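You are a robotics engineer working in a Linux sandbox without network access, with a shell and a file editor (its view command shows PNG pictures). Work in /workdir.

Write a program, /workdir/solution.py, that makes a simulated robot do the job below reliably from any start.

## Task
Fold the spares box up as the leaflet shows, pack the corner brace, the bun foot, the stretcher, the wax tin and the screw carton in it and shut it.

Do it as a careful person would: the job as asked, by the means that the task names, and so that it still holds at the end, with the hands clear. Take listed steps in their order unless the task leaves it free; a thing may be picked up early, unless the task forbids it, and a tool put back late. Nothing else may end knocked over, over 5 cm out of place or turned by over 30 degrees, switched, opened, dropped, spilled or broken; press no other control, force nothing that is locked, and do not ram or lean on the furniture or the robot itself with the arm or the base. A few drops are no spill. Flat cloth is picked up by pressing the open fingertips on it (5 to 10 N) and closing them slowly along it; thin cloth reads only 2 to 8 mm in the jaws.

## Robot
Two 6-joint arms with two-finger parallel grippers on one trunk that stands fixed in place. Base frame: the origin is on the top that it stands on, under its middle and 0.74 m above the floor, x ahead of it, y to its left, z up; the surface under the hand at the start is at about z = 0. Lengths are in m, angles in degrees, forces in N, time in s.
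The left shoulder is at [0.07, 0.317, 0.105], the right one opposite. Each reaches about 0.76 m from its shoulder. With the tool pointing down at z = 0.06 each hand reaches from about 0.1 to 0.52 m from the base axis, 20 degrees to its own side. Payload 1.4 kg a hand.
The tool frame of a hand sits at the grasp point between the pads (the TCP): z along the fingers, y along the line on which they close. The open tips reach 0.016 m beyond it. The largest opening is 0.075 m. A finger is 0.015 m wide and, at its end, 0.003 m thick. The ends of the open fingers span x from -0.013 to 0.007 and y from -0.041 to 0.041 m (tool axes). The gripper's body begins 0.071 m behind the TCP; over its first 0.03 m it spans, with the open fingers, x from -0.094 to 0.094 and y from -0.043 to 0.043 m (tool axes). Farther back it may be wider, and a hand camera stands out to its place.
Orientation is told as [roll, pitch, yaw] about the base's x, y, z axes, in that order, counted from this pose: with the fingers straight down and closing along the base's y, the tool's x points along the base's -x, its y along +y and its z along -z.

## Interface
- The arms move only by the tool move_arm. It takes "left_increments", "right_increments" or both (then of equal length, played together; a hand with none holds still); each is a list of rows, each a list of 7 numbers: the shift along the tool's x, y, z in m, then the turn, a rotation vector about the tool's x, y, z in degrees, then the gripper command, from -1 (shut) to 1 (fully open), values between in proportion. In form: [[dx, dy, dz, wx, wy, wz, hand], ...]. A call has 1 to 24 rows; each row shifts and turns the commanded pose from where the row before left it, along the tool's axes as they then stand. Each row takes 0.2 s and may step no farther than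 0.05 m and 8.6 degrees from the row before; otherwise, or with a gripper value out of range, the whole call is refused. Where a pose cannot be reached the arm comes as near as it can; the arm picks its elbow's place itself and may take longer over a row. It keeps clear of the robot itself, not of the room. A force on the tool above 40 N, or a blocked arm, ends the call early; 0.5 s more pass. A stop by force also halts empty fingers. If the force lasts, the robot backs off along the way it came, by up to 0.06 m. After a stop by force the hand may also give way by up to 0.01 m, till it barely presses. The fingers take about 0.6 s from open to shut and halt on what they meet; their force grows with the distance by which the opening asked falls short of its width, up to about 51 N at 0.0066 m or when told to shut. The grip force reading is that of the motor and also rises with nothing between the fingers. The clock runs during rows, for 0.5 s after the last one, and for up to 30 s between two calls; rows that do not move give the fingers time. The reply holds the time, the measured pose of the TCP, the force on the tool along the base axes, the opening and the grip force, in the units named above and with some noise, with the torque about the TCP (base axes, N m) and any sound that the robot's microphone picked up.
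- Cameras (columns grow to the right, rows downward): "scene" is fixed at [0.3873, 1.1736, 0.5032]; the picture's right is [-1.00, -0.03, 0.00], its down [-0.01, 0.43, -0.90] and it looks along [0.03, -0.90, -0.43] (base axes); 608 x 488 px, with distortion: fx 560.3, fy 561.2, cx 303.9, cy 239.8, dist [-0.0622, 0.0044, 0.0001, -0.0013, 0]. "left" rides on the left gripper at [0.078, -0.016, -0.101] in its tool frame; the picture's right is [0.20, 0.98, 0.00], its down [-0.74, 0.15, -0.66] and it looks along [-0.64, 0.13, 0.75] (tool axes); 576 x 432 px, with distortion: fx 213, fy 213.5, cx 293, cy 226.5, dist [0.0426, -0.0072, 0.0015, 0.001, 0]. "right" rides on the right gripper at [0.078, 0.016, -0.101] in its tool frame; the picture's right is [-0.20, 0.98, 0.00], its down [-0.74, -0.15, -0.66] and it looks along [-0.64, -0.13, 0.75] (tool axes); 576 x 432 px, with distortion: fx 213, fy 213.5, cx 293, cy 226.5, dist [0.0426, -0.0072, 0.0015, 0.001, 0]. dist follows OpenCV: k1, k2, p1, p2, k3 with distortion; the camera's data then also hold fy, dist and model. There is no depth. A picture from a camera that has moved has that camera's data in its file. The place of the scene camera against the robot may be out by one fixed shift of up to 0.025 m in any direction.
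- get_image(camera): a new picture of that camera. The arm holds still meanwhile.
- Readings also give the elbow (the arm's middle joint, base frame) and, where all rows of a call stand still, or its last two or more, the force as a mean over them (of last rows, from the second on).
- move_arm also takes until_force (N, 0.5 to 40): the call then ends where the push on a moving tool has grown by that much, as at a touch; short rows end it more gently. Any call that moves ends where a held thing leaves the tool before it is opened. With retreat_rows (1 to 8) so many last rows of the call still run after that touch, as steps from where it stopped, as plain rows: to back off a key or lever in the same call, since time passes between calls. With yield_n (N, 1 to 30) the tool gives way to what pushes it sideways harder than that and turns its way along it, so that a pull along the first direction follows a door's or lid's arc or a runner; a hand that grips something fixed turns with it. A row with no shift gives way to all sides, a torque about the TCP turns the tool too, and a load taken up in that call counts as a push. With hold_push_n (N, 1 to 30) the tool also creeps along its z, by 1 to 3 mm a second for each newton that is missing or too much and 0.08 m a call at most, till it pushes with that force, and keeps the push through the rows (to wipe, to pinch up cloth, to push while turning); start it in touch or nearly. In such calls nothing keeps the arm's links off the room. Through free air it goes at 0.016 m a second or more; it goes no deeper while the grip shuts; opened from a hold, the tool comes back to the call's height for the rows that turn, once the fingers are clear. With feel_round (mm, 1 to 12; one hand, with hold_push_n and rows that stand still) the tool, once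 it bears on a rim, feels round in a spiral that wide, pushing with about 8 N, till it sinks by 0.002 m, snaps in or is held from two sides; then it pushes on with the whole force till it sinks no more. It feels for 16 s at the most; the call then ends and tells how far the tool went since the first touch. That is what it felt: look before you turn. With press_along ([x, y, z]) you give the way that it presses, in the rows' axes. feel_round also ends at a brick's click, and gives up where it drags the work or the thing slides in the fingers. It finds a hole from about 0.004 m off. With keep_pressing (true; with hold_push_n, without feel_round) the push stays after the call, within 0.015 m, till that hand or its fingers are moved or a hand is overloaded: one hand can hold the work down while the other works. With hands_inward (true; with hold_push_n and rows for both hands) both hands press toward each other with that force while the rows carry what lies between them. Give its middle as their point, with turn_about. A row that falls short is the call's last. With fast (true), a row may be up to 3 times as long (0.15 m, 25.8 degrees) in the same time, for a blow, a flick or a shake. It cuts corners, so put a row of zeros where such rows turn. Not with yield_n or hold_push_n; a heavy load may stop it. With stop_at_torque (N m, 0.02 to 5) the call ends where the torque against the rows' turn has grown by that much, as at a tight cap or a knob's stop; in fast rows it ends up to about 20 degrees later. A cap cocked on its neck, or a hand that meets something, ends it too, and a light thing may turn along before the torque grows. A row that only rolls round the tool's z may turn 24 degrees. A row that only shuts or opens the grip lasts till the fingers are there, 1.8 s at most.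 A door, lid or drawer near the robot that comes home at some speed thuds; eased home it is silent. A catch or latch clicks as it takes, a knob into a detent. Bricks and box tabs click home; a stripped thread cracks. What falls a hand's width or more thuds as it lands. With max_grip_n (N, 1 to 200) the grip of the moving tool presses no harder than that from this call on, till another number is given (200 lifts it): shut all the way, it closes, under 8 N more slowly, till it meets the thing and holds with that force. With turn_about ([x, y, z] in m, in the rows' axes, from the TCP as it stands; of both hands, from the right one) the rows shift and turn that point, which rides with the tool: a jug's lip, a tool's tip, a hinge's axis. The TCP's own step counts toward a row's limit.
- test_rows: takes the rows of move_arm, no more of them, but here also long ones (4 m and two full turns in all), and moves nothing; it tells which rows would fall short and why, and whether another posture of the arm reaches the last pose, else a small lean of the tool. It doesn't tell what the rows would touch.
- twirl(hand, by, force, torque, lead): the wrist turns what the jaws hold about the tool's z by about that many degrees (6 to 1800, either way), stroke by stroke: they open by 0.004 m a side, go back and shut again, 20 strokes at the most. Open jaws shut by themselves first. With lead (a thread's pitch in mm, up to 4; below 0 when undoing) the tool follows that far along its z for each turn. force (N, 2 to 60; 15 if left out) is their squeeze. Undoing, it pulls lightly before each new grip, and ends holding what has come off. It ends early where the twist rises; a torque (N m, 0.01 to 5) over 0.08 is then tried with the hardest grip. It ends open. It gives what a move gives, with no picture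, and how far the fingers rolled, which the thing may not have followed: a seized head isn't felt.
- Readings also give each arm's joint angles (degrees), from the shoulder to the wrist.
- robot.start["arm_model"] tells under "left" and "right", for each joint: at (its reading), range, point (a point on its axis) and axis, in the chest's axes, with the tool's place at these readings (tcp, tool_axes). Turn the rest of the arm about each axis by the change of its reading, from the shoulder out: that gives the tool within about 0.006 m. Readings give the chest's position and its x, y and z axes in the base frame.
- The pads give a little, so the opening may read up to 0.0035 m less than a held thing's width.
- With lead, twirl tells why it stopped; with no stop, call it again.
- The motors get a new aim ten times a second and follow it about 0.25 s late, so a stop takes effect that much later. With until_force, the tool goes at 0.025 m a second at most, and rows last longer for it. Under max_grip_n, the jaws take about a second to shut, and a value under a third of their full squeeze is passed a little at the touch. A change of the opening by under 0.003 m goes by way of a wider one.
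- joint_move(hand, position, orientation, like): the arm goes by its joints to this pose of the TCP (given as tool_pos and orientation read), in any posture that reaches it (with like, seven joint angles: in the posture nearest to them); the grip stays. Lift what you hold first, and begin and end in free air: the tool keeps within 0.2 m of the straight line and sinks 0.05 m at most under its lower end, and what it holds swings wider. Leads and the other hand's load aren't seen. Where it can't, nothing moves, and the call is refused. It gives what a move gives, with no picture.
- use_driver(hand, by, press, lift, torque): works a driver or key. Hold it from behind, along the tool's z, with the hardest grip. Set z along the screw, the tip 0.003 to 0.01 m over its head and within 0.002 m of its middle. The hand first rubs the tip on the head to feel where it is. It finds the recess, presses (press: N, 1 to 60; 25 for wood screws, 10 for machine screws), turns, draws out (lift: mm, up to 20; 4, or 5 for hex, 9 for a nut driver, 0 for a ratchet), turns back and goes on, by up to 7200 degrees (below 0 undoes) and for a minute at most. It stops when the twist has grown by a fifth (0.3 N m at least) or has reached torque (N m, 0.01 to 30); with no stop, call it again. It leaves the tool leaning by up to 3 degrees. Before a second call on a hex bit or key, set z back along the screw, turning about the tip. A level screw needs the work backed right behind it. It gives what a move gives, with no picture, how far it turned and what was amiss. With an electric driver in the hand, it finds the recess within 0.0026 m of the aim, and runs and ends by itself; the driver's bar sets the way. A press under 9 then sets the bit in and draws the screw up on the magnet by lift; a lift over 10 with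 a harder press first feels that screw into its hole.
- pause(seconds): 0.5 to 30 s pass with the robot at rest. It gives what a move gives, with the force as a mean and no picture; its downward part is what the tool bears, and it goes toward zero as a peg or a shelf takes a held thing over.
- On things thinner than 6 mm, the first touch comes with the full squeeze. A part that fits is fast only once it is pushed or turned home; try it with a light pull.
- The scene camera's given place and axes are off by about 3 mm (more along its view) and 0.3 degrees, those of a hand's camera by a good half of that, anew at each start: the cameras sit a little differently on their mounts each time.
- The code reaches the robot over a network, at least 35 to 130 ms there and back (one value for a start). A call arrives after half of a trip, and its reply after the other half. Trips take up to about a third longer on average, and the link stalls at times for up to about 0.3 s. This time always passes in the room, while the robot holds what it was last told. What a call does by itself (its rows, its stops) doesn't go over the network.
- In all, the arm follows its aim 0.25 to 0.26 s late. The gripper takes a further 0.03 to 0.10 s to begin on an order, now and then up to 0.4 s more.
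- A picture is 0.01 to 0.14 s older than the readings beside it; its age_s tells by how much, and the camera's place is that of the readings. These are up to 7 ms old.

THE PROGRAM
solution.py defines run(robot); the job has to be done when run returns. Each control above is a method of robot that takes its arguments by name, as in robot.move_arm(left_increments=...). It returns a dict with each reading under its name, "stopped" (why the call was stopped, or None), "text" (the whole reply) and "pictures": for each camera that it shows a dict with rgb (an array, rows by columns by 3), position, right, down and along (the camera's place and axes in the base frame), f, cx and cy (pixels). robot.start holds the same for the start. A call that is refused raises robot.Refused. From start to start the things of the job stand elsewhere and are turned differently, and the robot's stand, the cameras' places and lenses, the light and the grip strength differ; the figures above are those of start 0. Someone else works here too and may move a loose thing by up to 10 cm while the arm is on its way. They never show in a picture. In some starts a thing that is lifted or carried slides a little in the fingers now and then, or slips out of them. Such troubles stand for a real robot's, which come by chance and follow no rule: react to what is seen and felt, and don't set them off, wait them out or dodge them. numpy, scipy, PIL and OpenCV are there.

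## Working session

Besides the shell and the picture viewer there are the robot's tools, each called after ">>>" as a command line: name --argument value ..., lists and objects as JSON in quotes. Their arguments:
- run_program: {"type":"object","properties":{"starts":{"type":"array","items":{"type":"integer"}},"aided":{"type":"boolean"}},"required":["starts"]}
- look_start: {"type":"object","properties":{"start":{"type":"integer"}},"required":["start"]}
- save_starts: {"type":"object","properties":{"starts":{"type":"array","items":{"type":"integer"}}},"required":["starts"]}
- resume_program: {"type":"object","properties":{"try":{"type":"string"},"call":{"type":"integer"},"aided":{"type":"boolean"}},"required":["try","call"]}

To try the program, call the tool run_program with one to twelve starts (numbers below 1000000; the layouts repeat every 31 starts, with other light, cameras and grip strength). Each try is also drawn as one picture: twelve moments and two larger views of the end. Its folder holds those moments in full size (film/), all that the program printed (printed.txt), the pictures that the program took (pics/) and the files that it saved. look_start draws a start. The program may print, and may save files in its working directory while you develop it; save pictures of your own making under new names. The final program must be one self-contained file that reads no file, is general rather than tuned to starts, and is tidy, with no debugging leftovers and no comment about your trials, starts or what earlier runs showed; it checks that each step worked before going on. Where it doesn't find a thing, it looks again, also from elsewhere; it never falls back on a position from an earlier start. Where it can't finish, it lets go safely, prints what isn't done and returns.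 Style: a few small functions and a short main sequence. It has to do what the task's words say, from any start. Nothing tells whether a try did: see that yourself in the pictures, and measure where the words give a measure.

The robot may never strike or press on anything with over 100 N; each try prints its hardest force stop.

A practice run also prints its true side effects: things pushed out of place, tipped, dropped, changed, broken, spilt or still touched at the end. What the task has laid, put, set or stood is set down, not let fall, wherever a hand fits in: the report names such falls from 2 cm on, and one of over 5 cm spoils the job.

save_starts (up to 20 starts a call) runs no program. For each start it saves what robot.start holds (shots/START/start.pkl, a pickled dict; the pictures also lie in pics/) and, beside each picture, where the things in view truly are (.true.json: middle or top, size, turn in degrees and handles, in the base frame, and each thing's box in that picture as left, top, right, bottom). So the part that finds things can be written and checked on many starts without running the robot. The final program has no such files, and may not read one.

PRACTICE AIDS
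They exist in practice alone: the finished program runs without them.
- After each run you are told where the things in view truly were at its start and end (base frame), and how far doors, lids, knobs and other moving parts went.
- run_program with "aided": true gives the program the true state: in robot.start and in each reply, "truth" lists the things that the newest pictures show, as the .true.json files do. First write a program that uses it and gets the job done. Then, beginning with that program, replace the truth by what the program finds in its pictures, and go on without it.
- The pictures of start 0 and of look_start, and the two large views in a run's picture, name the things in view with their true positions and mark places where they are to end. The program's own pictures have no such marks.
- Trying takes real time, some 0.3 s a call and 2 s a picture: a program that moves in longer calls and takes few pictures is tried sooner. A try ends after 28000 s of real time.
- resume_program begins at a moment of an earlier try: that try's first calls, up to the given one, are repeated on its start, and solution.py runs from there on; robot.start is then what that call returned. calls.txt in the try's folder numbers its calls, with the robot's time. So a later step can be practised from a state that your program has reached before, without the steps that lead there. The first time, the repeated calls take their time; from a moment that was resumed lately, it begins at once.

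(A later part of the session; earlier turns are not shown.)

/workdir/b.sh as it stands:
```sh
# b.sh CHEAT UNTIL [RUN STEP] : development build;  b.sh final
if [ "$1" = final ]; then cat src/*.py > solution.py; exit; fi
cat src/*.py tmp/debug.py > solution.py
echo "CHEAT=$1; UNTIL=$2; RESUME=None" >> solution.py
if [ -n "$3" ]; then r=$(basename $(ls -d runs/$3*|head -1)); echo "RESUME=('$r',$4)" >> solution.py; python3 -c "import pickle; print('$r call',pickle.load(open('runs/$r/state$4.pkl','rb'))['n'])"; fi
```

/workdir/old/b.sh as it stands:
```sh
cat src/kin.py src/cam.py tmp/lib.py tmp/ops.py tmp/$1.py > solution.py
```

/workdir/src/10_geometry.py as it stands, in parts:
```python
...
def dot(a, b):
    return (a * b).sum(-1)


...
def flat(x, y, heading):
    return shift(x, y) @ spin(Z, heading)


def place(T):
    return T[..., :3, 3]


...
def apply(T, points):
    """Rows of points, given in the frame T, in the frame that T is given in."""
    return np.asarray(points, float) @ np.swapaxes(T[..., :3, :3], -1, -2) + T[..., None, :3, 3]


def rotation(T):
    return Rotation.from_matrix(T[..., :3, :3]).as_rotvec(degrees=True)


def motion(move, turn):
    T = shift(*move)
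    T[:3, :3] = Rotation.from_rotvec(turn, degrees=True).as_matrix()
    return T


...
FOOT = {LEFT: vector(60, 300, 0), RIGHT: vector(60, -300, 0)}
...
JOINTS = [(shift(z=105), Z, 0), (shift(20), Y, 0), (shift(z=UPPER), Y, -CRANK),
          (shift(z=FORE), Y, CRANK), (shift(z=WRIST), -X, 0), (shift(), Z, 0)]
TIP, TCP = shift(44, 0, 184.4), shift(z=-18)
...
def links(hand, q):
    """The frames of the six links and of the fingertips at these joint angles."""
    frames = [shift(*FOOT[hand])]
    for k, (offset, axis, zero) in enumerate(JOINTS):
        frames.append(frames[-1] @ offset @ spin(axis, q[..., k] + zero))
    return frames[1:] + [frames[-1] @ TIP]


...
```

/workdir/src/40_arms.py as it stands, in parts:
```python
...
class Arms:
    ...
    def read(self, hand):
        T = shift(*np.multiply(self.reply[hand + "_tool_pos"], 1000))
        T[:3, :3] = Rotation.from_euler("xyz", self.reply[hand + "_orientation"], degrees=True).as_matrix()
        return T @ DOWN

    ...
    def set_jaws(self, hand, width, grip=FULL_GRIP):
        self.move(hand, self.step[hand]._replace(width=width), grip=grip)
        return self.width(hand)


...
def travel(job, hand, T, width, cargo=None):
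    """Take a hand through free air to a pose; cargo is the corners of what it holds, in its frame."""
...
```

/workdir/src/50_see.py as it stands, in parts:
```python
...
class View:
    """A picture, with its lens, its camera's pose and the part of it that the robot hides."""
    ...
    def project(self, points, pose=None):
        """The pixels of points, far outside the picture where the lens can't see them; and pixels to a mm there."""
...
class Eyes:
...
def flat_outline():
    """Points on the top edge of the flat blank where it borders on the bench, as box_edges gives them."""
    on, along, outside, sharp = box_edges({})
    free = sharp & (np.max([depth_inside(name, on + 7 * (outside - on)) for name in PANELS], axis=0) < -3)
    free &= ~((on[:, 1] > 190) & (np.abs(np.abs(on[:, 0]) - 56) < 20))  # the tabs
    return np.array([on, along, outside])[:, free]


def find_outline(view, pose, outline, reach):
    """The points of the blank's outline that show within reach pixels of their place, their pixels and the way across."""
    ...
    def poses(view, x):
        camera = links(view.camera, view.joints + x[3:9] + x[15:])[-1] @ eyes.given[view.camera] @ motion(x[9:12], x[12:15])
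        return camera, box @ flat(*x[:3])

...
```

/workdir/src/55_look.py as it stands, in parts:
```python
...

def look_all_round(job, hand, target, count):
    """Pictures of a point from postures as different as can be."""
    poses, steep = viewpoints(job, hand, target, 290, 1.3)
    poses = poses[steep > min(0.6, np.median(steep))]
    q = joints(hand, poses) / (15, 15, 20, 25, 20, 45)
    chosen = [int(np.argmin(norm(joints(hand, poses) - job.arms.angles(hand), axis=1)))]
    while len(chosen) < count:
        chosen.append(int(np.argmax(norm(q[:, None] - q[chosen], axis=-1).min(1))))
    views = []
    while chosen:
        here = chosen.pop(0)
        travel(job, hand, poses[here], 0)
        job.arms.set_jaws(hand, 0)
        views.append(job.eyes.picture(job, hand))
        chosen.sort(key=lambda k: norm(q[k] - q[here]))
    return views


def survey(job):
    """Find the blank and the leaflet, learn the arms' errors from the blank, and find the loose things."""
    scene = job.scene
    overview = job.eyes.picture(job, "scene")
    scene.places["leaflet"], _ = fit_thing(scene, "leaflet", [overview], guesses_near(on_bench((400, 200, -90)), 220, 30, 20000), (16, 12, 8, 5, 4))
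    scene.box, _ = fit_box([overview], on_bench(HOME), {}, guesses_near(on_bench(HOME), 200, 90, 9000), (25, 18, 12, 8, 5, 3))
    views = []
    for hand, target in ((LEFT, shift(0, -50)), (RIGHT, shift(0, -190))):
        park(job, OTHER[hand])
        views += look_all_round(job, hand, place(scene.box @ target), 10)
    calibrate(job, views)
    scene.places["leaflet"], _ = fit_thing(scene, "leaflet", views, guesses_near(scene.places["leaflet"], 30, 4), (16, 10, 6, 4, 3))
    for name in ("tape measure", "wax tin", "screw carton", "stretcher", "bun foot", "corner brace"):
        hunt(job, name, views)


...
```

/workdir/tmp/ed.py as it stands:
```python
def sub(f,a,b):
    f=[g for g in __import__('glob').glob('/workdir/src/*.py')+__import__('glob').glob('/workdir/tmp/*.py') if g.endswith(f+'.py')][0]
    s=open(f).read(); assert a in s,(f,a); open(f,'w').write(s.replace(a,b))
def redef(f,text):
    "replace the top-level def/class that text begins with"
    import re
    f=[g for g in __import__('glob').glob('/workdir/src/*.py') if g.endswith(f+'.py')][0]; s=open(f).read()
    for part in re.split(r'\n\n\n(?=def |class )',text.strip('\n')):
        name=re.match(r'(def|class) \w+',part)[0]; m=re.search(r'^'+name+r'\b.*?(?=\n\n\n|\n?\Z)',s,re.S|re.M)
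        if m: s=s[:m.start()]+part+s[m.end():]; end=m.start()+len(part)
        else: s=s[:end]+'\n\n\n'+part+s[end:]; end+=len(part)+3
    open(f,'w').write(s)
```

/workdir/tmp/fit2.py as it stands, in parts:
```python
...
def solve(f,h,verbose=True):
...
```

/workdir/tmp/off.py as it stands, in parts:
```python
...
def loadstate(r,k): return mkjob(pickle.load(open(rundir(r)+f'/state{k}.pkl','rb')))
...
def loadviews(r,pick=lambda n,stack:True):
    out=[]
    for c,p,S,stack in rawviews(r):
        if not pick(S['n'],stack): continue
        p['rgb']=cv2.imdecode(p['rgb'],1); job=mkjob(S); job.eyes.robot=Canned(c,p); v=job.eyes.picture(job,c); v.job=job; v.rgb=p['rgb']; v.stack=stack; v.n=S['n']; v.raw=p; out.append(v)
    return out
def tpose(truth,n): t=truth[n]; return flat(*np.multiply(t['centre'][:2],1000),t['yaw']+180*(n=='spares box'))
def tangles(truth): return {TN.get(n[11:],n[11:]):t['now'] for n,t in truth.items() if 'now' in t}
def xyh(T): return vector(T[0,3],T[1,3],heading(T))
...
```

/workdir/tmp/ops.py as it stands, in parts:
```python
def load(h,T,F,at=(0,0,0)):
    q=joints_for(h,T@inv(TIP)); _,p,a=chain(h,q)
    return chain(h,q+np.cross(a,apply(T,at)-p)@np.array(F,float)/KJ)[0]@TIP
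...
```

View /workdir/tmp/a.png

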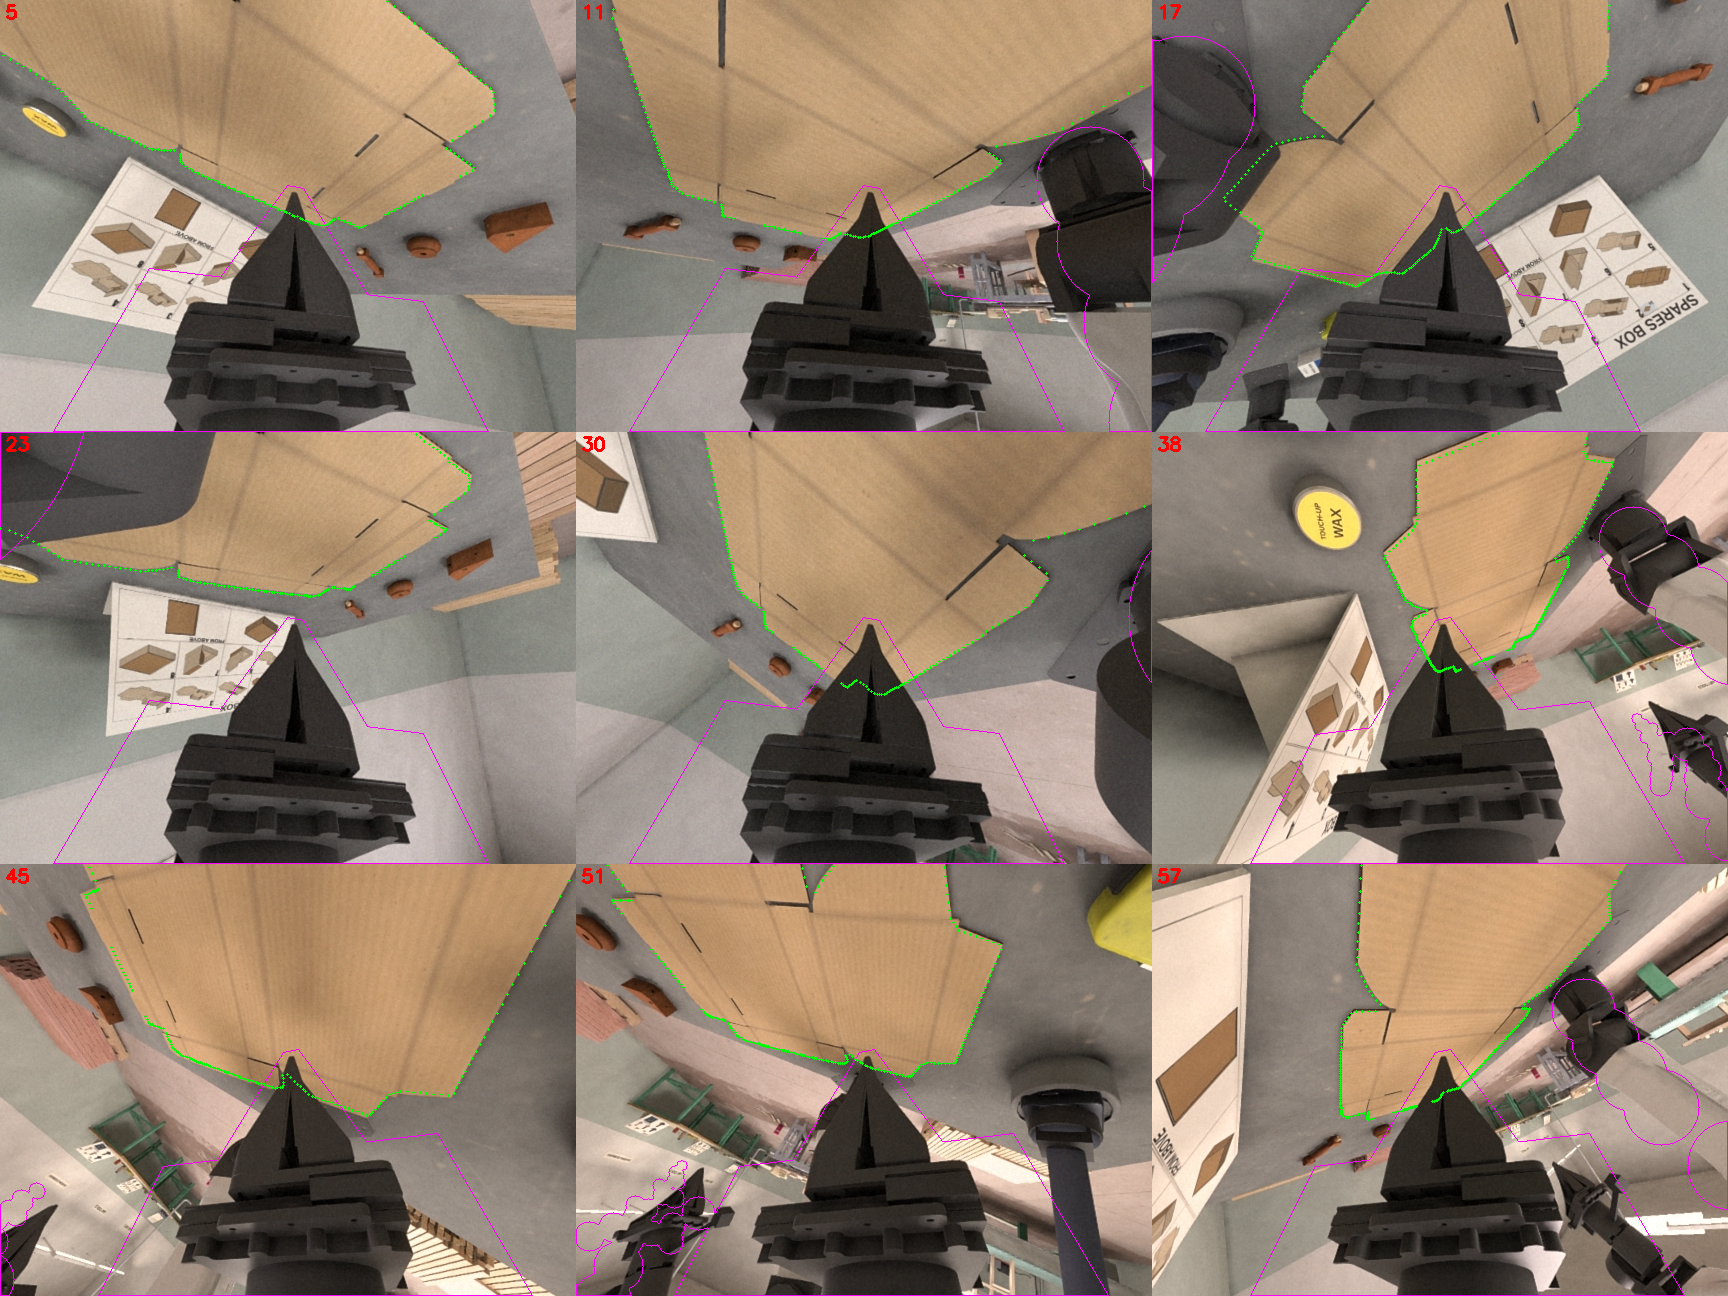

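```bash
cd /workdir && cat > tmp/c1.py <<'E'
exec(open('/workdir/tmp/off.py').read())
V=loadviews(73)[1:]
for v in V[::2]:
    a=v.job.arms; P=View(v.raw,v.camera).pose; G=TCP@inv(a.read(v.camera))@P; d=inv(v.job.eyes.given[v.camera])@G
    print(v.n,v.joints,a.reply[v.camera+'_joint angles'],place(G),rotation(d), v.raw['age_s'] if 'age_s' in v.raw else '')
S=pickle.load(open('/workdir/shots/0/start.pkl','rb')); 
for h in FOOT: print(S['arm_model'][h])
print({k:v for k,v in V[0].raw.items() if k!='rgb'})
E
python3 tmp/c1.py; sed -n 1,80p tmp/fit2.py
```

```text
5 [ 38.31 -11.46 109.28  78.59 -23.55  54.57] [-38.1, -11.5, 0.0, 109.3, 78.6, 66.5, -54.4] [  77.61  -15.58 -118.75] [-0.08  0.02 -0.06] 0.025
11 [ -23.11   -5.57  116.2    80.41   25.   -105.59] [23.1, -5.8, 0.0, 116.3, 80.4, 115.0, 105.5] [  77.54  -16.54 -118.31] [-0.13  0.06  0.04] 0.045
17 [-25.88 -40.86 123.36  81.04  16.02  55.86] [26.3, -40.7, 0.0, 123.3, 81.0, 106.2, -55.4] [  77.99  -15.9  -118.53] [-0.05 -0.02 -0.03] 0.028
23 [ 44.75 -59.58 129.13  77.92 -27.56  53.31] [-44.2, -59.6, 0.0, 129.1, 77.8, 62.7, -52.8] [  77.3   -15.77 -118.63] [0.04 0.05 0.05] 0.045
30 [ 23.29 -51.14 143.33  60.45  -4.84 -52.87] [-23.6, -51.3, 0.0, 143.4, 60.5, 84.9, 52.6] [  77.27  -16.29 -118.48] [-0.06 -0.    0.06] 0.047
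38 [52.47  6.35 90.57 56.51 15.08 -4.47] [52.6, 6.4, 0.0, 90.5, 56.4, 75.0, -4.4] [  77.38   15.43 -118.81] [-0.06  0.    0.06] 0.016
45 [ 87.41  23.74  85.08  43.3  -19.88 -76.38] [87.6, 24.0, 0.0, 84.9, 43.3, 110.1, -76.2] [  78.29   15.95 -118.71] [-0.12  0.02  0.02] 0.016
51 [ 66.62  12.47  80.73  62.91   9.15 -93.04] [66.9, 12.5, 0.0, 80.8, 62.8, 81.1, -92.8] [  78.48   15.91 -118.77] [-0.12 -0.01 -0.01] 0.047
57 [ 49.8   46.49  41.63  76.3   32.82 -37.46] [49.9, 46.6, 0.0, 41.5, 76.3, 57.3, -37.3] [  77.68   15.59 -119.04] [-0.05  0.03  0.02] 0.043
63 [ 79.58  49.28  38.63  78.87 -18.46  51.19] [79.6, 49.5, 0.0, 38.3, 79.1, 108.5, 51.2] [  77.08   15.78 -118.41] [-0.04  0.08  0.05] 0.044
{'at': [-58.93, 1.35, 0.0, 102.56, 75.5, 90.64, -58.88], 'range': [[-148.0, 173.0], [-88.0, 118.0], [0.0, 0.0], [2.0, 175.0], [-88.0, 88.0], [2.0, 178.0], [-118.0, 118.0]], 'point': [[0.06, 0.3, -0.0409], [0.0703, 0.3171, 0.0], [0.0703, 0.3171, 0.0], [0.0735, 0.3224, 0.264], [0.2037, 0.5385, 0.2633], [0.2245, 0.573, 0.1898], [0.204, 0.5397, 0.154]], 'axis': [[0.0, 0.0, -1.0], [-0.8565, 0.5161, 0.0], [0.0, 0.0, 0.0], [-0.8565, 0.5161, 0.0], [-0.8565, 0.5161, 0.0], [0.5161, 0.8565, 0.0104], [0.0042, -0.0147, 0.9999]], 'slides': [False, False, False, False, False, False, False], 'tcp': [0.1594, 0.5416, 0.0232], 'tool_axes': [[-1.0, -0.001, 0.0042], [-0.0009, 0.9999, 0.0148], [-0.0042, 0.0147, -0.9999]]}
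{'at': [10.12, -20.84, 0.0, 110.53, 61.7, 88.71, 10.1], 'range': [[-148.0, 173.0], [-88.0, 118.0], [0.0, 0.0], [2.0, 175.0], [-88.0, 88.0], [2.0, 178.0], [-118.0, 118.0]], 'point': [[0.06, -0.3, -0.0409], [0.0797, -0.2965, 0.0], [0.0797, -0.2965, 0.0], [-0.0128, -0.313, 0.2468], [0.2281, -0.27, 0.3081], [0.2971, -0.2577, 0.262], [0.2795, -0.26, 0.2121]], 'axis': [[0.0, 0.0, 1.0], [-0.1757, 0.9845, 0.0], [0.0, 0.0, 0.0], [-0.1757, 0.9845, 0.0], [-0.1757, 0.9845, 0.0], [-0.8643, -0.1542, -0.4788], [0.4673, 0.1062, -0.8777]], 'slides': [False, False, False, False, False, False, False], 'tcp': [0.3018, -0.2452, 0.0766], 'tool_axes': [[-0.8835, 0.0204, -0.4679], [-0.0318, 0.9941, 0.1034], [0.4673, 0.1062, -0.8777]]}
{'position': array([0.14, 0.43, 0.22]), 'right': array([ 0.13,  0.96, -0.25]), 'down': array([0.52, 0.15, 0.84]), 'along': array([ 0.84, -0.24, -0.48]), 'f': 213.0, 'cx': 293.0, 'cy': 226.5, 'fy': 213.5, 'dist': array([ 0.04, -0.01,  0.  ,  0.  ,  0.  ]), 'model': 'radial', 'age_s': 0.025}
exec(open('src/kin.py').read()+open('src/cam.py').read())
import pickle,sys
from scipy.optimize import least_squares
from scipy.ndimage import map_coordinates
np.set_printoptions(suppress=True,linewidth=200)
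DOWN = np.diag([-1., 1, -1])
def tool(r,h): return pose(Rot.from_euler('xyz',r[h+'_orientation'],degrees=True).as_matrix()@DOWN, r[h+'_tool_pos'])
HALF=[(0,-336),(80,-336),(91,-293),(97,-293),(97,-286.5),(139,-270),(139,-187),(126,-163),(113,-147),(100,-141),(103.7,-141.5),(141,-141.5),(151,-121),(151,-81),(152.7,-80),(152.7,80),(151,81),(151,121),(141,141.5),(103.7,141.5),(98.5,142),(96,192.5),(72,192.5),(70,196),(42,196),(40,192.5),(0,192.5)]
SEG=[(a,b) for a,b in zip(HALF,HALF[1:])]+[((74,76),(38,76)),((38,80.5),(74,80.5))]
pts=[];nn=[];sid=[]
for k,(a,b) in enumerate(SEG):
    a,b=np.array(a,float),np.array(b,float);L=np.linalg.norm(b-a)
    if L<14: continue
    n=int((L-4)/5); t=(2+(np.arange(n)+.5)/n*(L-4))/L
    for m in [1,-1]:
        pts+=list((a+(b-a)*t[:,None])*[m,1]); nn+=[np.array([b[1]-a[1],a[0]-b[0]])/L*[m,1]]*n; sid+=[k]*n
PB=np.c_[np.array(pts)/1000,np.full(len(pts),0.003)];NB=np.c_[nn,np.zeros(len(nn))];sid=np.array(sid)
def small(x): return pose(Rot.from_rotvec(x[:3]).as_matrix(),x[3:6])
def match(V,T,B,rng):
    P=apply(B,PB); N=NB@B[:3,:3].T
    g=cv2.GaussianBlur(V.rgb.astype(np.float32),(0,0),0.7); ch=g[...,0]-g[...,2] if rng>4 else g[...,0]-0.3*g[...,2]; h,w=ch.shape
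    px=V.project(P,T); tn=V.project(P+np.cross(UP,N)*0.001,T)-px; n=np.c_[tn[:,1],-tn[:,0]]; n/=np.linalg.norm(n,axis=1)[:,None]+1e-9
    n*=np.sign(((V.project(P+N*0.001,T)-px)*n).sum(1))[:,None]
    s=np.arange(-rng-2,rng+2.1,0.5); q=px[:,None]+n[:,None]*s[:,None]
    c=map_coordinates(ch,[q[...,1],q[...,0]],order=1,mode='nearest')
    d=c[:,:-4]-c[:,4:]; k=np.clip(d[:,2:-2].argmax(1)+2,1,d.shape[1]-2); i=np.arange(len(k))
    off=s[k+2]+0.25*(d[i,k+1]-d[i,k-1])/(2*d[i,k]-d[i,k+1]-d[i,k-1]+1e-6).clip(1e-3)
    tg=px+n*off[:,None]
    ok=(d[i,k]>12)&(px[:,0]>4)&(px[:,0]<w-5)&(px[:,1]>4)&(px[:,1]<h-5)&(abs(off)<rng)
    if V.mask is not None: ok&=map_coordinates(V.mask,[tg[:,1],tg[:,0]],order=0)+map_coordinates(V.mask,[px[:,1],px[:,0]],order=0)==0
    return ok,tg[ok],n[ok],((T[:3,3]-P)*N).sum(1)[ok]>0
def gravity(h,q):
    T,p,a=chain(h,q)
    ms=[(1.47,(p[1]+p[2])/2,1),(0.98,(p[2]+p[3])/2,2),(0.47,(p[3]+p[4])/2,3),(0.4,p[4],4),(0.7,p[5]+T[:3,2]*0.08+T[:3,0]*0.01,5)]
    return np.array([sum(np.cross(c-p[j],-UP*m*9.81)@a[j] for m,c,l in ms if l>=j) for j in range(6)])
def solve(f,h,verbose=True):
    s,B0,log=pickle.load(open(f,'rb'))
    X=np.linalg.inv(pose(np.array(s['arm_model'][h]['tool_axes']).T,s[h+'_tool_pos']))@View(s['pictures'][h]).T
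    X[:3,:3]=Rot.from_matrix(X[:3,:3]).as_matrix()
    Vs=[View(r['pictures'][h]) for r in log if r['hand']==h]
    mask=cv2.dilate((np.percentile([V.rgb.mean(2) for V in Vs],85,axis=0)<95).astype(np.uint8),np.ones((9,9)))
    for V in Vs: V.mask=mask; V.q=joints_for(h,V.T@np.linalg.inv(X)); V.g=gravity(h,V.q)
    n=len(Vs); ns=len(SEG)
    sig=np.r_[[np.radians(3)]*6,[0.01,0.003,0.003,0.02,0.02,0.02],[0.004]*3,[0.002]*3,[0.005,0.001,0.001],[0.001]*ns,0.002]; G=len(sig)
    def cam(x,i,e): V=Vs[i]; return chain(h,V.q+x[:6]+x[6:12]*V.g+e)[0]@X@small(x[12:18])
    def box(x): return B0@small([0,0,x[18],x[19],x[20],0])
    x=np.zeros(G); E=np.zeros((n,6))
    for rng,se in [(30,.05),(30,.05),(20,.05),(10,.1),(6,.3),(4,.3),(3,.3),(3,.3)]:
        H=np.diag(1/np.r_[sig,[np.radians(se)]*(6*n)]**2); gvec=H@np.r_[x,E.ravel()]; rs=[]
        for i,V in enumerate(Vs):
            ok,tg,nr,face=match(V,cam(x,i,E[i]),box(x),rng)
            def res(z):
                P=PB[ok]+NB[ok]*z[21:21+ns][sid[ok]][:,None]+np.outer(face,UP)*z[G-1]
                return ((V.project(apply(box(z),P),cam(z,i,z[G:]))-tg)*nr).sum(1)
            z=np.r_[x,E[i]]; r=res(z); J=np.array([(res(z+d*1e-6)-r)/1e-6 for d in np.eye(G+6)]).T
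            w=1/(1+(r/max(.4,rng/8))**2)/0.5**2; ix=np.r_[:G,G+6*i:G+6*i+6]
            H[np.ix_(ix,ix)]+=J.T@(J*w[:,None]); gvec[ix]+=J.T@(w*r); rs.append(np.median(abs(r)))
        d=-np.linalg.solve(H,gvec); x+=d[:G]; E+=d[G:].reshape(n,6)
    print(h,'off',np.degrees(x[:6]).round(2),'sag deg/Nm',np.degrees(x[6:12]).round(2),'cam',np.degrees(x[12:15]).round(2),(x[15:18]*1000).round(1),'box',(x[18:21]*1000).round(1), 'rms',np.degrees(E.std(0)).round(2))
    print('seg',(x[21:]*1000).round(1))
    if verbose:
      for i,V in enumerate(Vs): print(round(rs[i],2),np.degrees(E[i]).round(2),np.degrees(V.q-Vs[i-1].q).round(),V.g[1:].round(2))
    return x,E,Vs
if __name__=='__main__': solve(sys.argv[1],sys.argv[2])
```

```bash
cd /workdir && cat > tmp/cal.py <<'E'
exec(open('/workdir/tmp/off.py').read())
def gravity(h,q):
    F=links(h,q); p=[place(T)/1000 for T in F]; a=[T[:3,:3]@J[1] for T,J in zip(F,JOINTS)]
    ms=[(1.47,(p[1]+p[2])/2,1),(0.98,(p[2]+p[3])/2,2),(0.47,(p[3]+p[4])/2,3),(0.4,p[4],4),(0.7,p[5]+F[5][:3,2]*0.08+F[5][:3,0]*0.01,5)]
    return np.array([sum(np.cross(c-p[j],-Z*m*9.81)@a[j] for m,c,l in ms if l>=j) for j in range(6)])
O=flat_outline(); NRM=O[2]-O[0]
key=[(round(abs(n[0]),2),round(n[1],2),round(dot(p,n)/3)) for p,n in zip(O[0],NRM)]; KEYS=sorted(set(key)); SID=np.array([KEYS.index(k) for k in key])
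def cal(r,fix=False,show=True,V=None,play=.15,pxs=.5,**sg):
    V=V or [v for v in loadviews(r,lambda n,s:'look_all_round' in s)]; j=loadstate(r,1); B0=tpose(j.truth,'spares box')
    S=dict(box=[30,30,5] if not fix else [.3,.3,.3],seg=[1e-3]*len(KEYS),face=[1e-3]*2,px=[1e-3])
    for h in 'lr': S.update({h+'off':[.7,.7,.7,2,2,4],h+'mnt':[1.5]*3+[.2]*3,h+'sag':[1e-4]*6,h+'f':[1e-6]*3,h+'lash':[1e-4]*6,h+'sgn':[1e-4]*6})
    for k,s in sg.items():
        for kk in S:
            if kk==k or kk[1:]==k: S[kk]=np.ones(len(S[kk]))*s
    I={}; n=0
    for k in S: I[k]=slice(n,n+len(S[k])); n+=len(S[k])
    G=n; sig=np.concatenate(list(S.values())); x=np.zeros(G); E=np.zeros((len(V),6))
    for h in FOOT: x[I[h[0]+'off']]=j.arms.error[h]
    d=inv(B0)@j.scene.box; x[:3]=xyh(d)
    for i,v in enumerate(V): v.g=gravity(v.camera,v.joints); v.dir=np.sign(v.joints-V[i-1].joints)
    def cam(z,v):
        h=v.camera[0]; m=z[I[h+'mnt']]
        return links(v.camera,v.joints+z[I[h+'off']]+z[I[h+'sag']]*v.g+z[I[h+'sgn']]*np.tanh(v.g/.1)+z[I[h+'lash']]*v.dir+z[G:])[-1]@j.eyes.given[v.camera]@motion(m[:3],m[3:])
    for reach in (10,6,4,3,3,3):
        H=np.diag(np.r_[sig,np.tile(np.ones(6)*play,len(V))]**-2.); g=H@np.r_[x,E.ravel()]; rs=[]
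        for i,v in enumerate(V):
            z=np.r_[x,E[i]]; C=cam(z,v); B=B0@flat(*x[:3]); away=dot(NRM,place(inv(B)@C)-O[0])<0
            P=O+np.outer(away,Z)*1.5; ok,px,way=find_outline(v,C,apply(B,P),reach)
            def res(z):
                Q=P[0,ok]+NRM[ok]*z[I['seg']][SID[ok]][:,None]+np.outer(z[I['face']][away[ok]*1],Z); f=z[I[v.camera[0]+'f']]
                u=v.project(apply(B0@flat(*z[:3]),Q),cam(z,v))[0]; u=u+(u-v.lens[:2,2])*f[0]+f[1:]*200
                return dot(u-px,way)+z[I['px']]
            act=[k for k in range(G+6) if k>=G or sig[k]>2e-3]
            r0=res(z); J=np.zeros((len(r0),G+6)); J[:,act]=np.array([(res(z+np.eye(G+6)[k]*1e-4)-r0)/1e-4 for k in act]).T
            w=1/(1+(r0/max(.4,reach/8))**2)/pxs**2; ix=np.r_[:G,G+6*i:G+6*i+6]
            H[np.ix_(ix,ix)]+=J.T@(J*w[:,None]); g[ix]+=J.T@(w*r0); rs.append(np.median(abs(r0))); v.res=(ok,px,way,r0,away[ok]); v.C=C; v.B=B
        d=-np.linalg.solve(H,g); x+=d[:G]; E+=d[G:].reshape(-1,6)
    sd=np.sqrt(np.diag(inv(H)))
    if show:
        print('--',r,fix,sg,'res %.3f'%np.mean(rs),'play',E.std(0),'sdbox',sd[:2])
        print(' '.join(f'{k}{x[I[k]]*(100 if k[1:]=="f" else 1)}' for k in S if sig[I[k]].max()>2e-3))
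    return x,I,E,V
E
cat > tmp/c1.py <<'E'
exec(open('/workdir/tmp/cal.py').read())
x,I,E,V=cal(73); cal(73,True,V=V); cal(73,V=V,seg=1,face=2,px=.5); print(KEYS)
cal(73,V=V,seg=1,face=2,px=.5,sag=.5); cal(73,V=V,seg=1,face=2,px=.5,f=.01); x,I,E,V=cal(73,V=V,seg=1,face=2,px=.5,sag=.5,lash=.3,sgn=.3,f=.01)
E
OMP_NUM_THREADS=1 python3 tmp/c1.py
```

```text
-- 73 False {} res 0.147 play [0.15 0.16 0.14 0.12 0.19 0.13] sdbox [0.57 0.35]
box[2.51 6.83 0.  ] loff[ 0.71 -0.47 -0.16 -0.92 -0.91  2.03] lmnt[ 1.11  0.09  1.43 -0.06 -0.09 -0.13] roff[-0.94  0.09  0.91 -0.58  2.06  3.84] rmnt[-0.15  0.36 -3.28 -0.1   0.04  0.05]
-- 73 True {} res 0.150 play [0.2  0.21 0.18 0.14 0.16 0.14] sdbox [0.26 0.23]
box[0.52 2.14 0.06] loff[ 0.37 -0.9   1.01 -1.5  -0.95  1.69] lmnt[ 0.89  2.66 -2.55 -0.24 -0.05 -0.08] roff[-0.59 -0.88  2.1  -0.78  1.95  4.08] rmnt[-0.59 -0.22 -3.22 -0.07  0.07  0.09]
-- 73 False {'seg': 1, 'face': 2, 'px': 0.5} res 0.091 play [0.14 0.13 0.13 0.12 0.17 0.13] sdbox [0.59 0.58]
box[ 1.4   4.81 -0.04] seg[-1.47  0.98 -1.12 -1.02 -1.31 -0.52  0.17  0.06 -1.43 -1.16 -0.14  0.48  0.12 -0.66 -0.48 -0.04] face[3.61 2.6 ] px[-0.28] loff[ 0.6  -0.5  -0.33 -0.57 -0.95  1.97] lmnt[ 0.49  1.33  1.61 -0.   -0.03 -0.05] roff[-0.74  0.07  0.36  0.06  2.    4.04] rmnt[-0.02  0.75 -2.24  0.02  0.02  0.03]
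[(np.float64(0.0), np.float64(-1.0), 47), (np.float64(0.0), np.float64(-1.0), 97), (np.float64(0.0), np.float64(-1.0), 112), (np.float64(0.0), np.float64(1.0), 47), (np.float64(0.0), np.float64(1.0), 64), (np.float64(0.37), np.float64(-0.93), 101), (np.float64(0.78), np.float64(0.63), -2), (np.float64(0.87), np.float64(0.5), 9), (np.float64(0.9), np.float64(-0.44), 63), (np.float64(0.9), np.float64(0.44), 63), (np.float64(0.97), np.float64(-0.24), 53), (np.float64(1.0), np.float64(0.0), 32), (np.float64(1.0), np.float64(0.0), 47), (np.float64(1.0), np.float64(0.0), 50), (np.float64(1.0), np.float64(0.0), 51), (np.float64(1.0), np.float64(0.05), 35)]
-- 73 False {'seg': 1, 'face': 2, 'px': 0.5, 'sag': 0.5} res 0.087 play [0.14 0.12 0.13 0.11 0.07 0.12] sdbox [0.67 0.58]
box[ 1.75  4.91 -0.07] seg[-1.48  0.97 -1.06 -1.   -1.3  -0.49  0.21  0.1  -1.38 -1.1  -0.1   0.48  0.15 -0.63 -0.46 -0.03] face[3.77 2.75] px[-0.25] loff[ 0.65 -0.44 -0.16 -0.72 -1.01  2.06] lmnt[ 0.49  1.79  1.08  0.02 -0.03 -0.05] lsag[ 0.    0.   -0.01 -0.15 -1.24 -0.02] roff[-0.78 -0.16 -0.    0.03  2.01  4.04] rmnt[-0.05  0.7  -2.27  0.03  0.01  0.02] rsag[ 0.    0.03  0.05  0.19  0.36 -0.07]
-- 73 False {'seg': 1, 'face': 2, 'px': 0.5, 'f': 0.01} res 0.086 play [0.14 0.12 0.13 0.12 0.17 0.12] sdbox [0.61 0.57]
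box[ 1.72  4.91 -0.06] seg[-1.64  1.09 -1.13 -1.1  -1.37 -0.52  0.17  0.08 -1.35 -1.05 -0.17  0.49  0.13 -0.6  -0.44  0.04] face[3.16 2.32] px[-0.3] loff[ 0.52 -0.46 -0.36 -0.59 -0.92  2.  ] lmnt[ 0.76  0.84  1.27  0.09 -0.08 -0.11] lf[ 0.35 -0.09 -0.27] roff[-0.77  0.04  0.44  0.01  2.    4.05] rmnt[-0.15  0.54 -1.79  0.13 -0.02  0.  ] rf[ 0.02 -0.18 -0.25]
-- 73 False {'seg': 1, 'face': 2, 'px': 0.5, 'sag': 0.5, 'lash': 0.3, 'sgn': 0.3, 'f': 0.01} res 0.084 play [0.12 0.12 0.13 0.09 0.05 0.09] sdbox [0.72 0.59]
box[ 1.98  5.12 -0.11] seg[-1.7   1.11 -1.08 -1.05 -1.37 -0.47  0.18  0.09 -1.34 -1.05 -0.15  0.47  0.13 -0.58 -0.42 -0.  ] face[3.35 2.33] px[-0.22] loff[ 0.73 -0.32 -0.13 -0.84 -1.04  2.28] lmnt[ 0.5   1.41  0.51  0.08 -0.09 -0.1 ] lsag[ 0.   -0.07 -0.   -0.37 -0.26  0.07] lf[ 0.3  -0.14 -0.14] llash[-0.   -0.04 -0.02 -0.06  0.07  0.12] lsgn[ 0.    0.23 -0.02  0.19 -0.27  0.23] roff[-0.73 -0.04  0.02 -0.02  1.96  4.13] rmnt[-0.15  0.64 -1.95  0.14 -0.01  0.01] rsag[ 0.    0.02  0.06  0.08  0.06 -0.07] rf[-0.05 -0.16 -0.32] rlash[-0.13 -0.03 -0.04 -0.02 -0.02 -0.09] rsgn[ 0.   -0.01  0.    0.    0.12 -0.24]
```

```bash
cd /workdir && cat > tmp/c1.py <<'E'
exec(open('/workdir/tmp/cal.py').read())
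j=loadstate(73,1)
for n,t in j.truth.items():
    if 'now' not in t or 'flap' in n or 'side' in n: print({k:v for k,v in t.items() if k not in('box','handles')})
x,I,E,V=cal(73,seg=1,face=4,px=.5)
for v,e in zip(V,E): print(v.n,e,v.g[1:],v.res[0].sum(),place(v.C)[2])
E
OMP_NUM_THREADS=1 python3 tmp/c1.py; tail -30 runs/073_start0/printed.txt | cut -c1-300
```

```text
{'name': 'spares box', 'centre': [0.322, 0.347, 0.002], 'size': [0.203, 0.168, 0.003], 'yaw': 147.0, 'tilt': 0, 'foot_top_z': [0.0, 0.003]}
{'name': 'corner brace', 'centre': [0.435, 0.632, 0.016], 'size': [0.084, 0.036, 0.031], 'yaw': -178.0, 'tilt': 0, 'foot_top_z': [0.0, 0.031]}
{'name': 'spares box inside', 'top': [0.321, 0.346, 0.003], 'size': [0.176, 0.131], 'yaw': 147.0}
{'name': 'bun foot', 'centre': [0.523, 0.565, 0.014], 'size': [0.052, 0.052, 0.028], 'yaw': -6.0, 'tilt': 0, 'foot_top_z': [0.0, 0.028]}
{'name': 'stretcher', 'centre': [0.657, 0.497, 0.011], 'size': [0.16, 0.021, 0.021], 'yaw': -155.0, 'tilt': 0, 'foot_top_z': [0.0, 0.021]}
{'name': 'wax tin', 'centre': [0.284, -0.018, 0.011], 'size': [0.052, 0.052, 0.021], 'yaw': -149.0, 'tilt': 0, 'foot_top_z': [0.0, 0.021]}
{'name': 'screw carton', 'centre': [0.14, -0.204, 0.013], 'size': [0.062, 0.04, 0.026], 'yaw': -78.0, 'tilt': 0, 'foot_top_z': [0.0, 0.026]}
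{'name': 'spares box right side', 'centre': [0.215, 0.417, 0.002], 'moves': 'turns', 'axis': [0.55, 0.84, 0.0], 'pivot': [0.237, 0.403, 0.002], 'now': 0.0, 'shut_open': [90.0, 0.0]}
{'name': 'tape measure', 'centre': [0.198, -0.071, 0.019], 'size': [0.08, 0.066, 0.038], 'yaw': -49.0, 'tilt': 0, 'foot_top_z': [0.0, 0.038]}
{'name': 'spares box left side', 'centre': [0.428, 0.278, 0.002], 'moves': 'turns', 'axis': [-0.55, -0.84, 0.0], 'pivot': [0.407, 0.292, 0.002], 'now': 0.0, 'shut_open': [90.0, 0.0]}
{'name': 'spares box lid flap', 'centre': [0.15, 0.084, 0.002], 'moves': 'turns', 'axis': [-0.84, 0.55, 0.0], 'pivot': [0.161, 0.102, 0.002], 'now': 0.0, 'shut_open': [90.0, 0.0]}
{'name': 'leaflet', 'centre': [0.579, 0.111, 0.133], 'size': [0.42, 0.193, 0.265], 'yaw': -139.0, 'tilt': 0, 'foot_top_z': [0.0, 0.265]}
-- 73 False {'seg': 1, 'face': 4, 'px': 0.5} res 0.091 play [0.14 0.13 0.12 0.12 0.17 0.12] sdbox [0.6  0.59]
box[ 1.23  4.61 -0.02] seg[-1.48  0.95 -1.08 -1.01 -1.29 -0.51  0.17  0.03 -1.44 -1.14 -0.14  0.44  0.12 -0.66 -0.49 -0.07] face[4.6 3.5] px[-0.22] loff[ 0.61 -0.55 -0.45 -0.41 -0.95  1.96] lmnt[ 0.5   1.59  1.42 -0.   -0.03 -0.05] roff[-0.73  0.06  0.25  0.18  2.    4.04] rmnt[-0.03  1.   -2.55  0.01  0.02  0.03]
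5 [ 0.14 -0.01 -0.04  0.24 -0.1  -0.07] [3.43 5.13 0.05 0.17 0.01] 121 216.37606411631398
8 [ 0.05 -0.03 -0.01  0.22 -0.13  0.07] [ 3.65  5.15  0.06  0.   -0.  ] 107 202.02316820546602
11 [ 0.01  0.04  0.02 -0.14  0.23 -0.03] [ 3.97  4.79 -0.27 -0.17 -0.01] 97 156.86753078285597
14 [ 0.04 -0.04  0.1  -0.06  0.32 -0.01] [ 5.77  4.62 -0.37 -0.25 -0.02] 72 219.45695420571698
17 [-0.16  0.04  0.04 -0.12  0.22  0.23] [-0.43  5.13  0.38 -0.2  -0.03] 114 267.92135537497666
20 [-0.03  0.    0.1   0.04 -0.01  0.03] [-0.43  5.76  0.79  0.1  -0.03] 130 176.08935688486514
23 [ 0.13 -0.14 -0.08 -0.28 -0.32 -0.22] [-2.36  4.98  0.76  0.17 -0.01] 128 192.8256529988423
27 [-0.16  0.21  0.01  0.21 -0.36 -0.02] [0.63 5.31 0.21 0.32 0.04] 97 218.40479322607703
30 [ 0.03 -0.04 -0.14 -0.03 -0.08 -0.03] [-0.97  5.65  0.66  0.09  0.03] 100 180.6761553293741
33 [-0.02 -0.07 -0.02 -0.08  0.23  0.05] [-0.73  5.61  0.54 -0.25  0.03] 99 141.37937172016277
38 [-0.07 -0.24 -0.28 -0.02 -0.06 -0.  ] [ 6.61  5.67  0.61 -0.12 -0.01] 156 227.52334693350195
41 [-0.06 -0.03  0.03  0.01  0.   -0.15] [8.81 5.69 0.6  0.07 0.  ] 129 153.30706632068643
45 [ 0.02  0.21  0.19  0.    0.03 -0.14] [9.17 5.75 0.67 0.22 0.04] 128 207.97380162098878
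48 [ 0.34 -0.07  0.07  0.16  0.07 -0.12] [5.53 5.88 0.78 0.12 0.04] 173 208.68007054763382
51 [ 0.24 -0.1  -0.08 -0.   -0.07  0.13] [ 7.47  5.63  0.62 -0.02  0.03] 164 254.9923610908516
54 [-0.05  0.19  0.13 -0.05  0.04 -0.  ] [11.15  5.46  0.48  0.14  0.02] 132 217.44843709042246
57 [-0.11 -0.18 -0.1   0.01 -0.05 -0.13] [11.42  5.25  0.34 -0.25 -0.02] 150 174.66282417212867
60 [-0.3  -0.09 -0.23 -0.03 -0.12  0.05] [ 9.81  5.35  0.26 -0.28 -0.03] 190 259.531537356636
63 [-0.04  0.18  0.23 -0.06  0.09  0.3 ] [11.65  5.21  0.3   0.12  0.  ] 156 168.58666439211356
66 [ 0.01  0.13  0.06 -0.02  0.08  0.07] [ 6.28  5.55  0.46  0.18 -0.02] 127 212.69287664605218
|0@0 <tape measure 66 err[5. 5.] 7 s0.51 t0> <wax tin 66 err[-6.  1.] 0 s0.66 t0> <screw carton 66 err[-4. 10.] -4 s0.63 t0> <stretcher 66 err[-10.  -3.] 1 s0.63 t0> <bun foot 66 err[7. 8.] 0 s0.92 t0> <corner brace 66 err[-6. -6.] 0 s0.86 t0> DONE 66 102.1 cpu14
```

```bash
cd /workdir && python3 - <<'E'
exec(open('tmp/ed.py').read())
sub('look','''        travel(job, hand, poses[here], 0)
        job.arms.set_jaws(hand, 0)''','''        travel(job, hand, poses[here], 75 * (len(chosen) % 2))
        job.arms.set_jaws(hand, 75 * (len(chosen) % 2))''')
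sub('look','place(scene.box @ target), 10)','place(scene.box @ target), 16)')
E
sh b.sh 1 1
```

```text
(no output)
```

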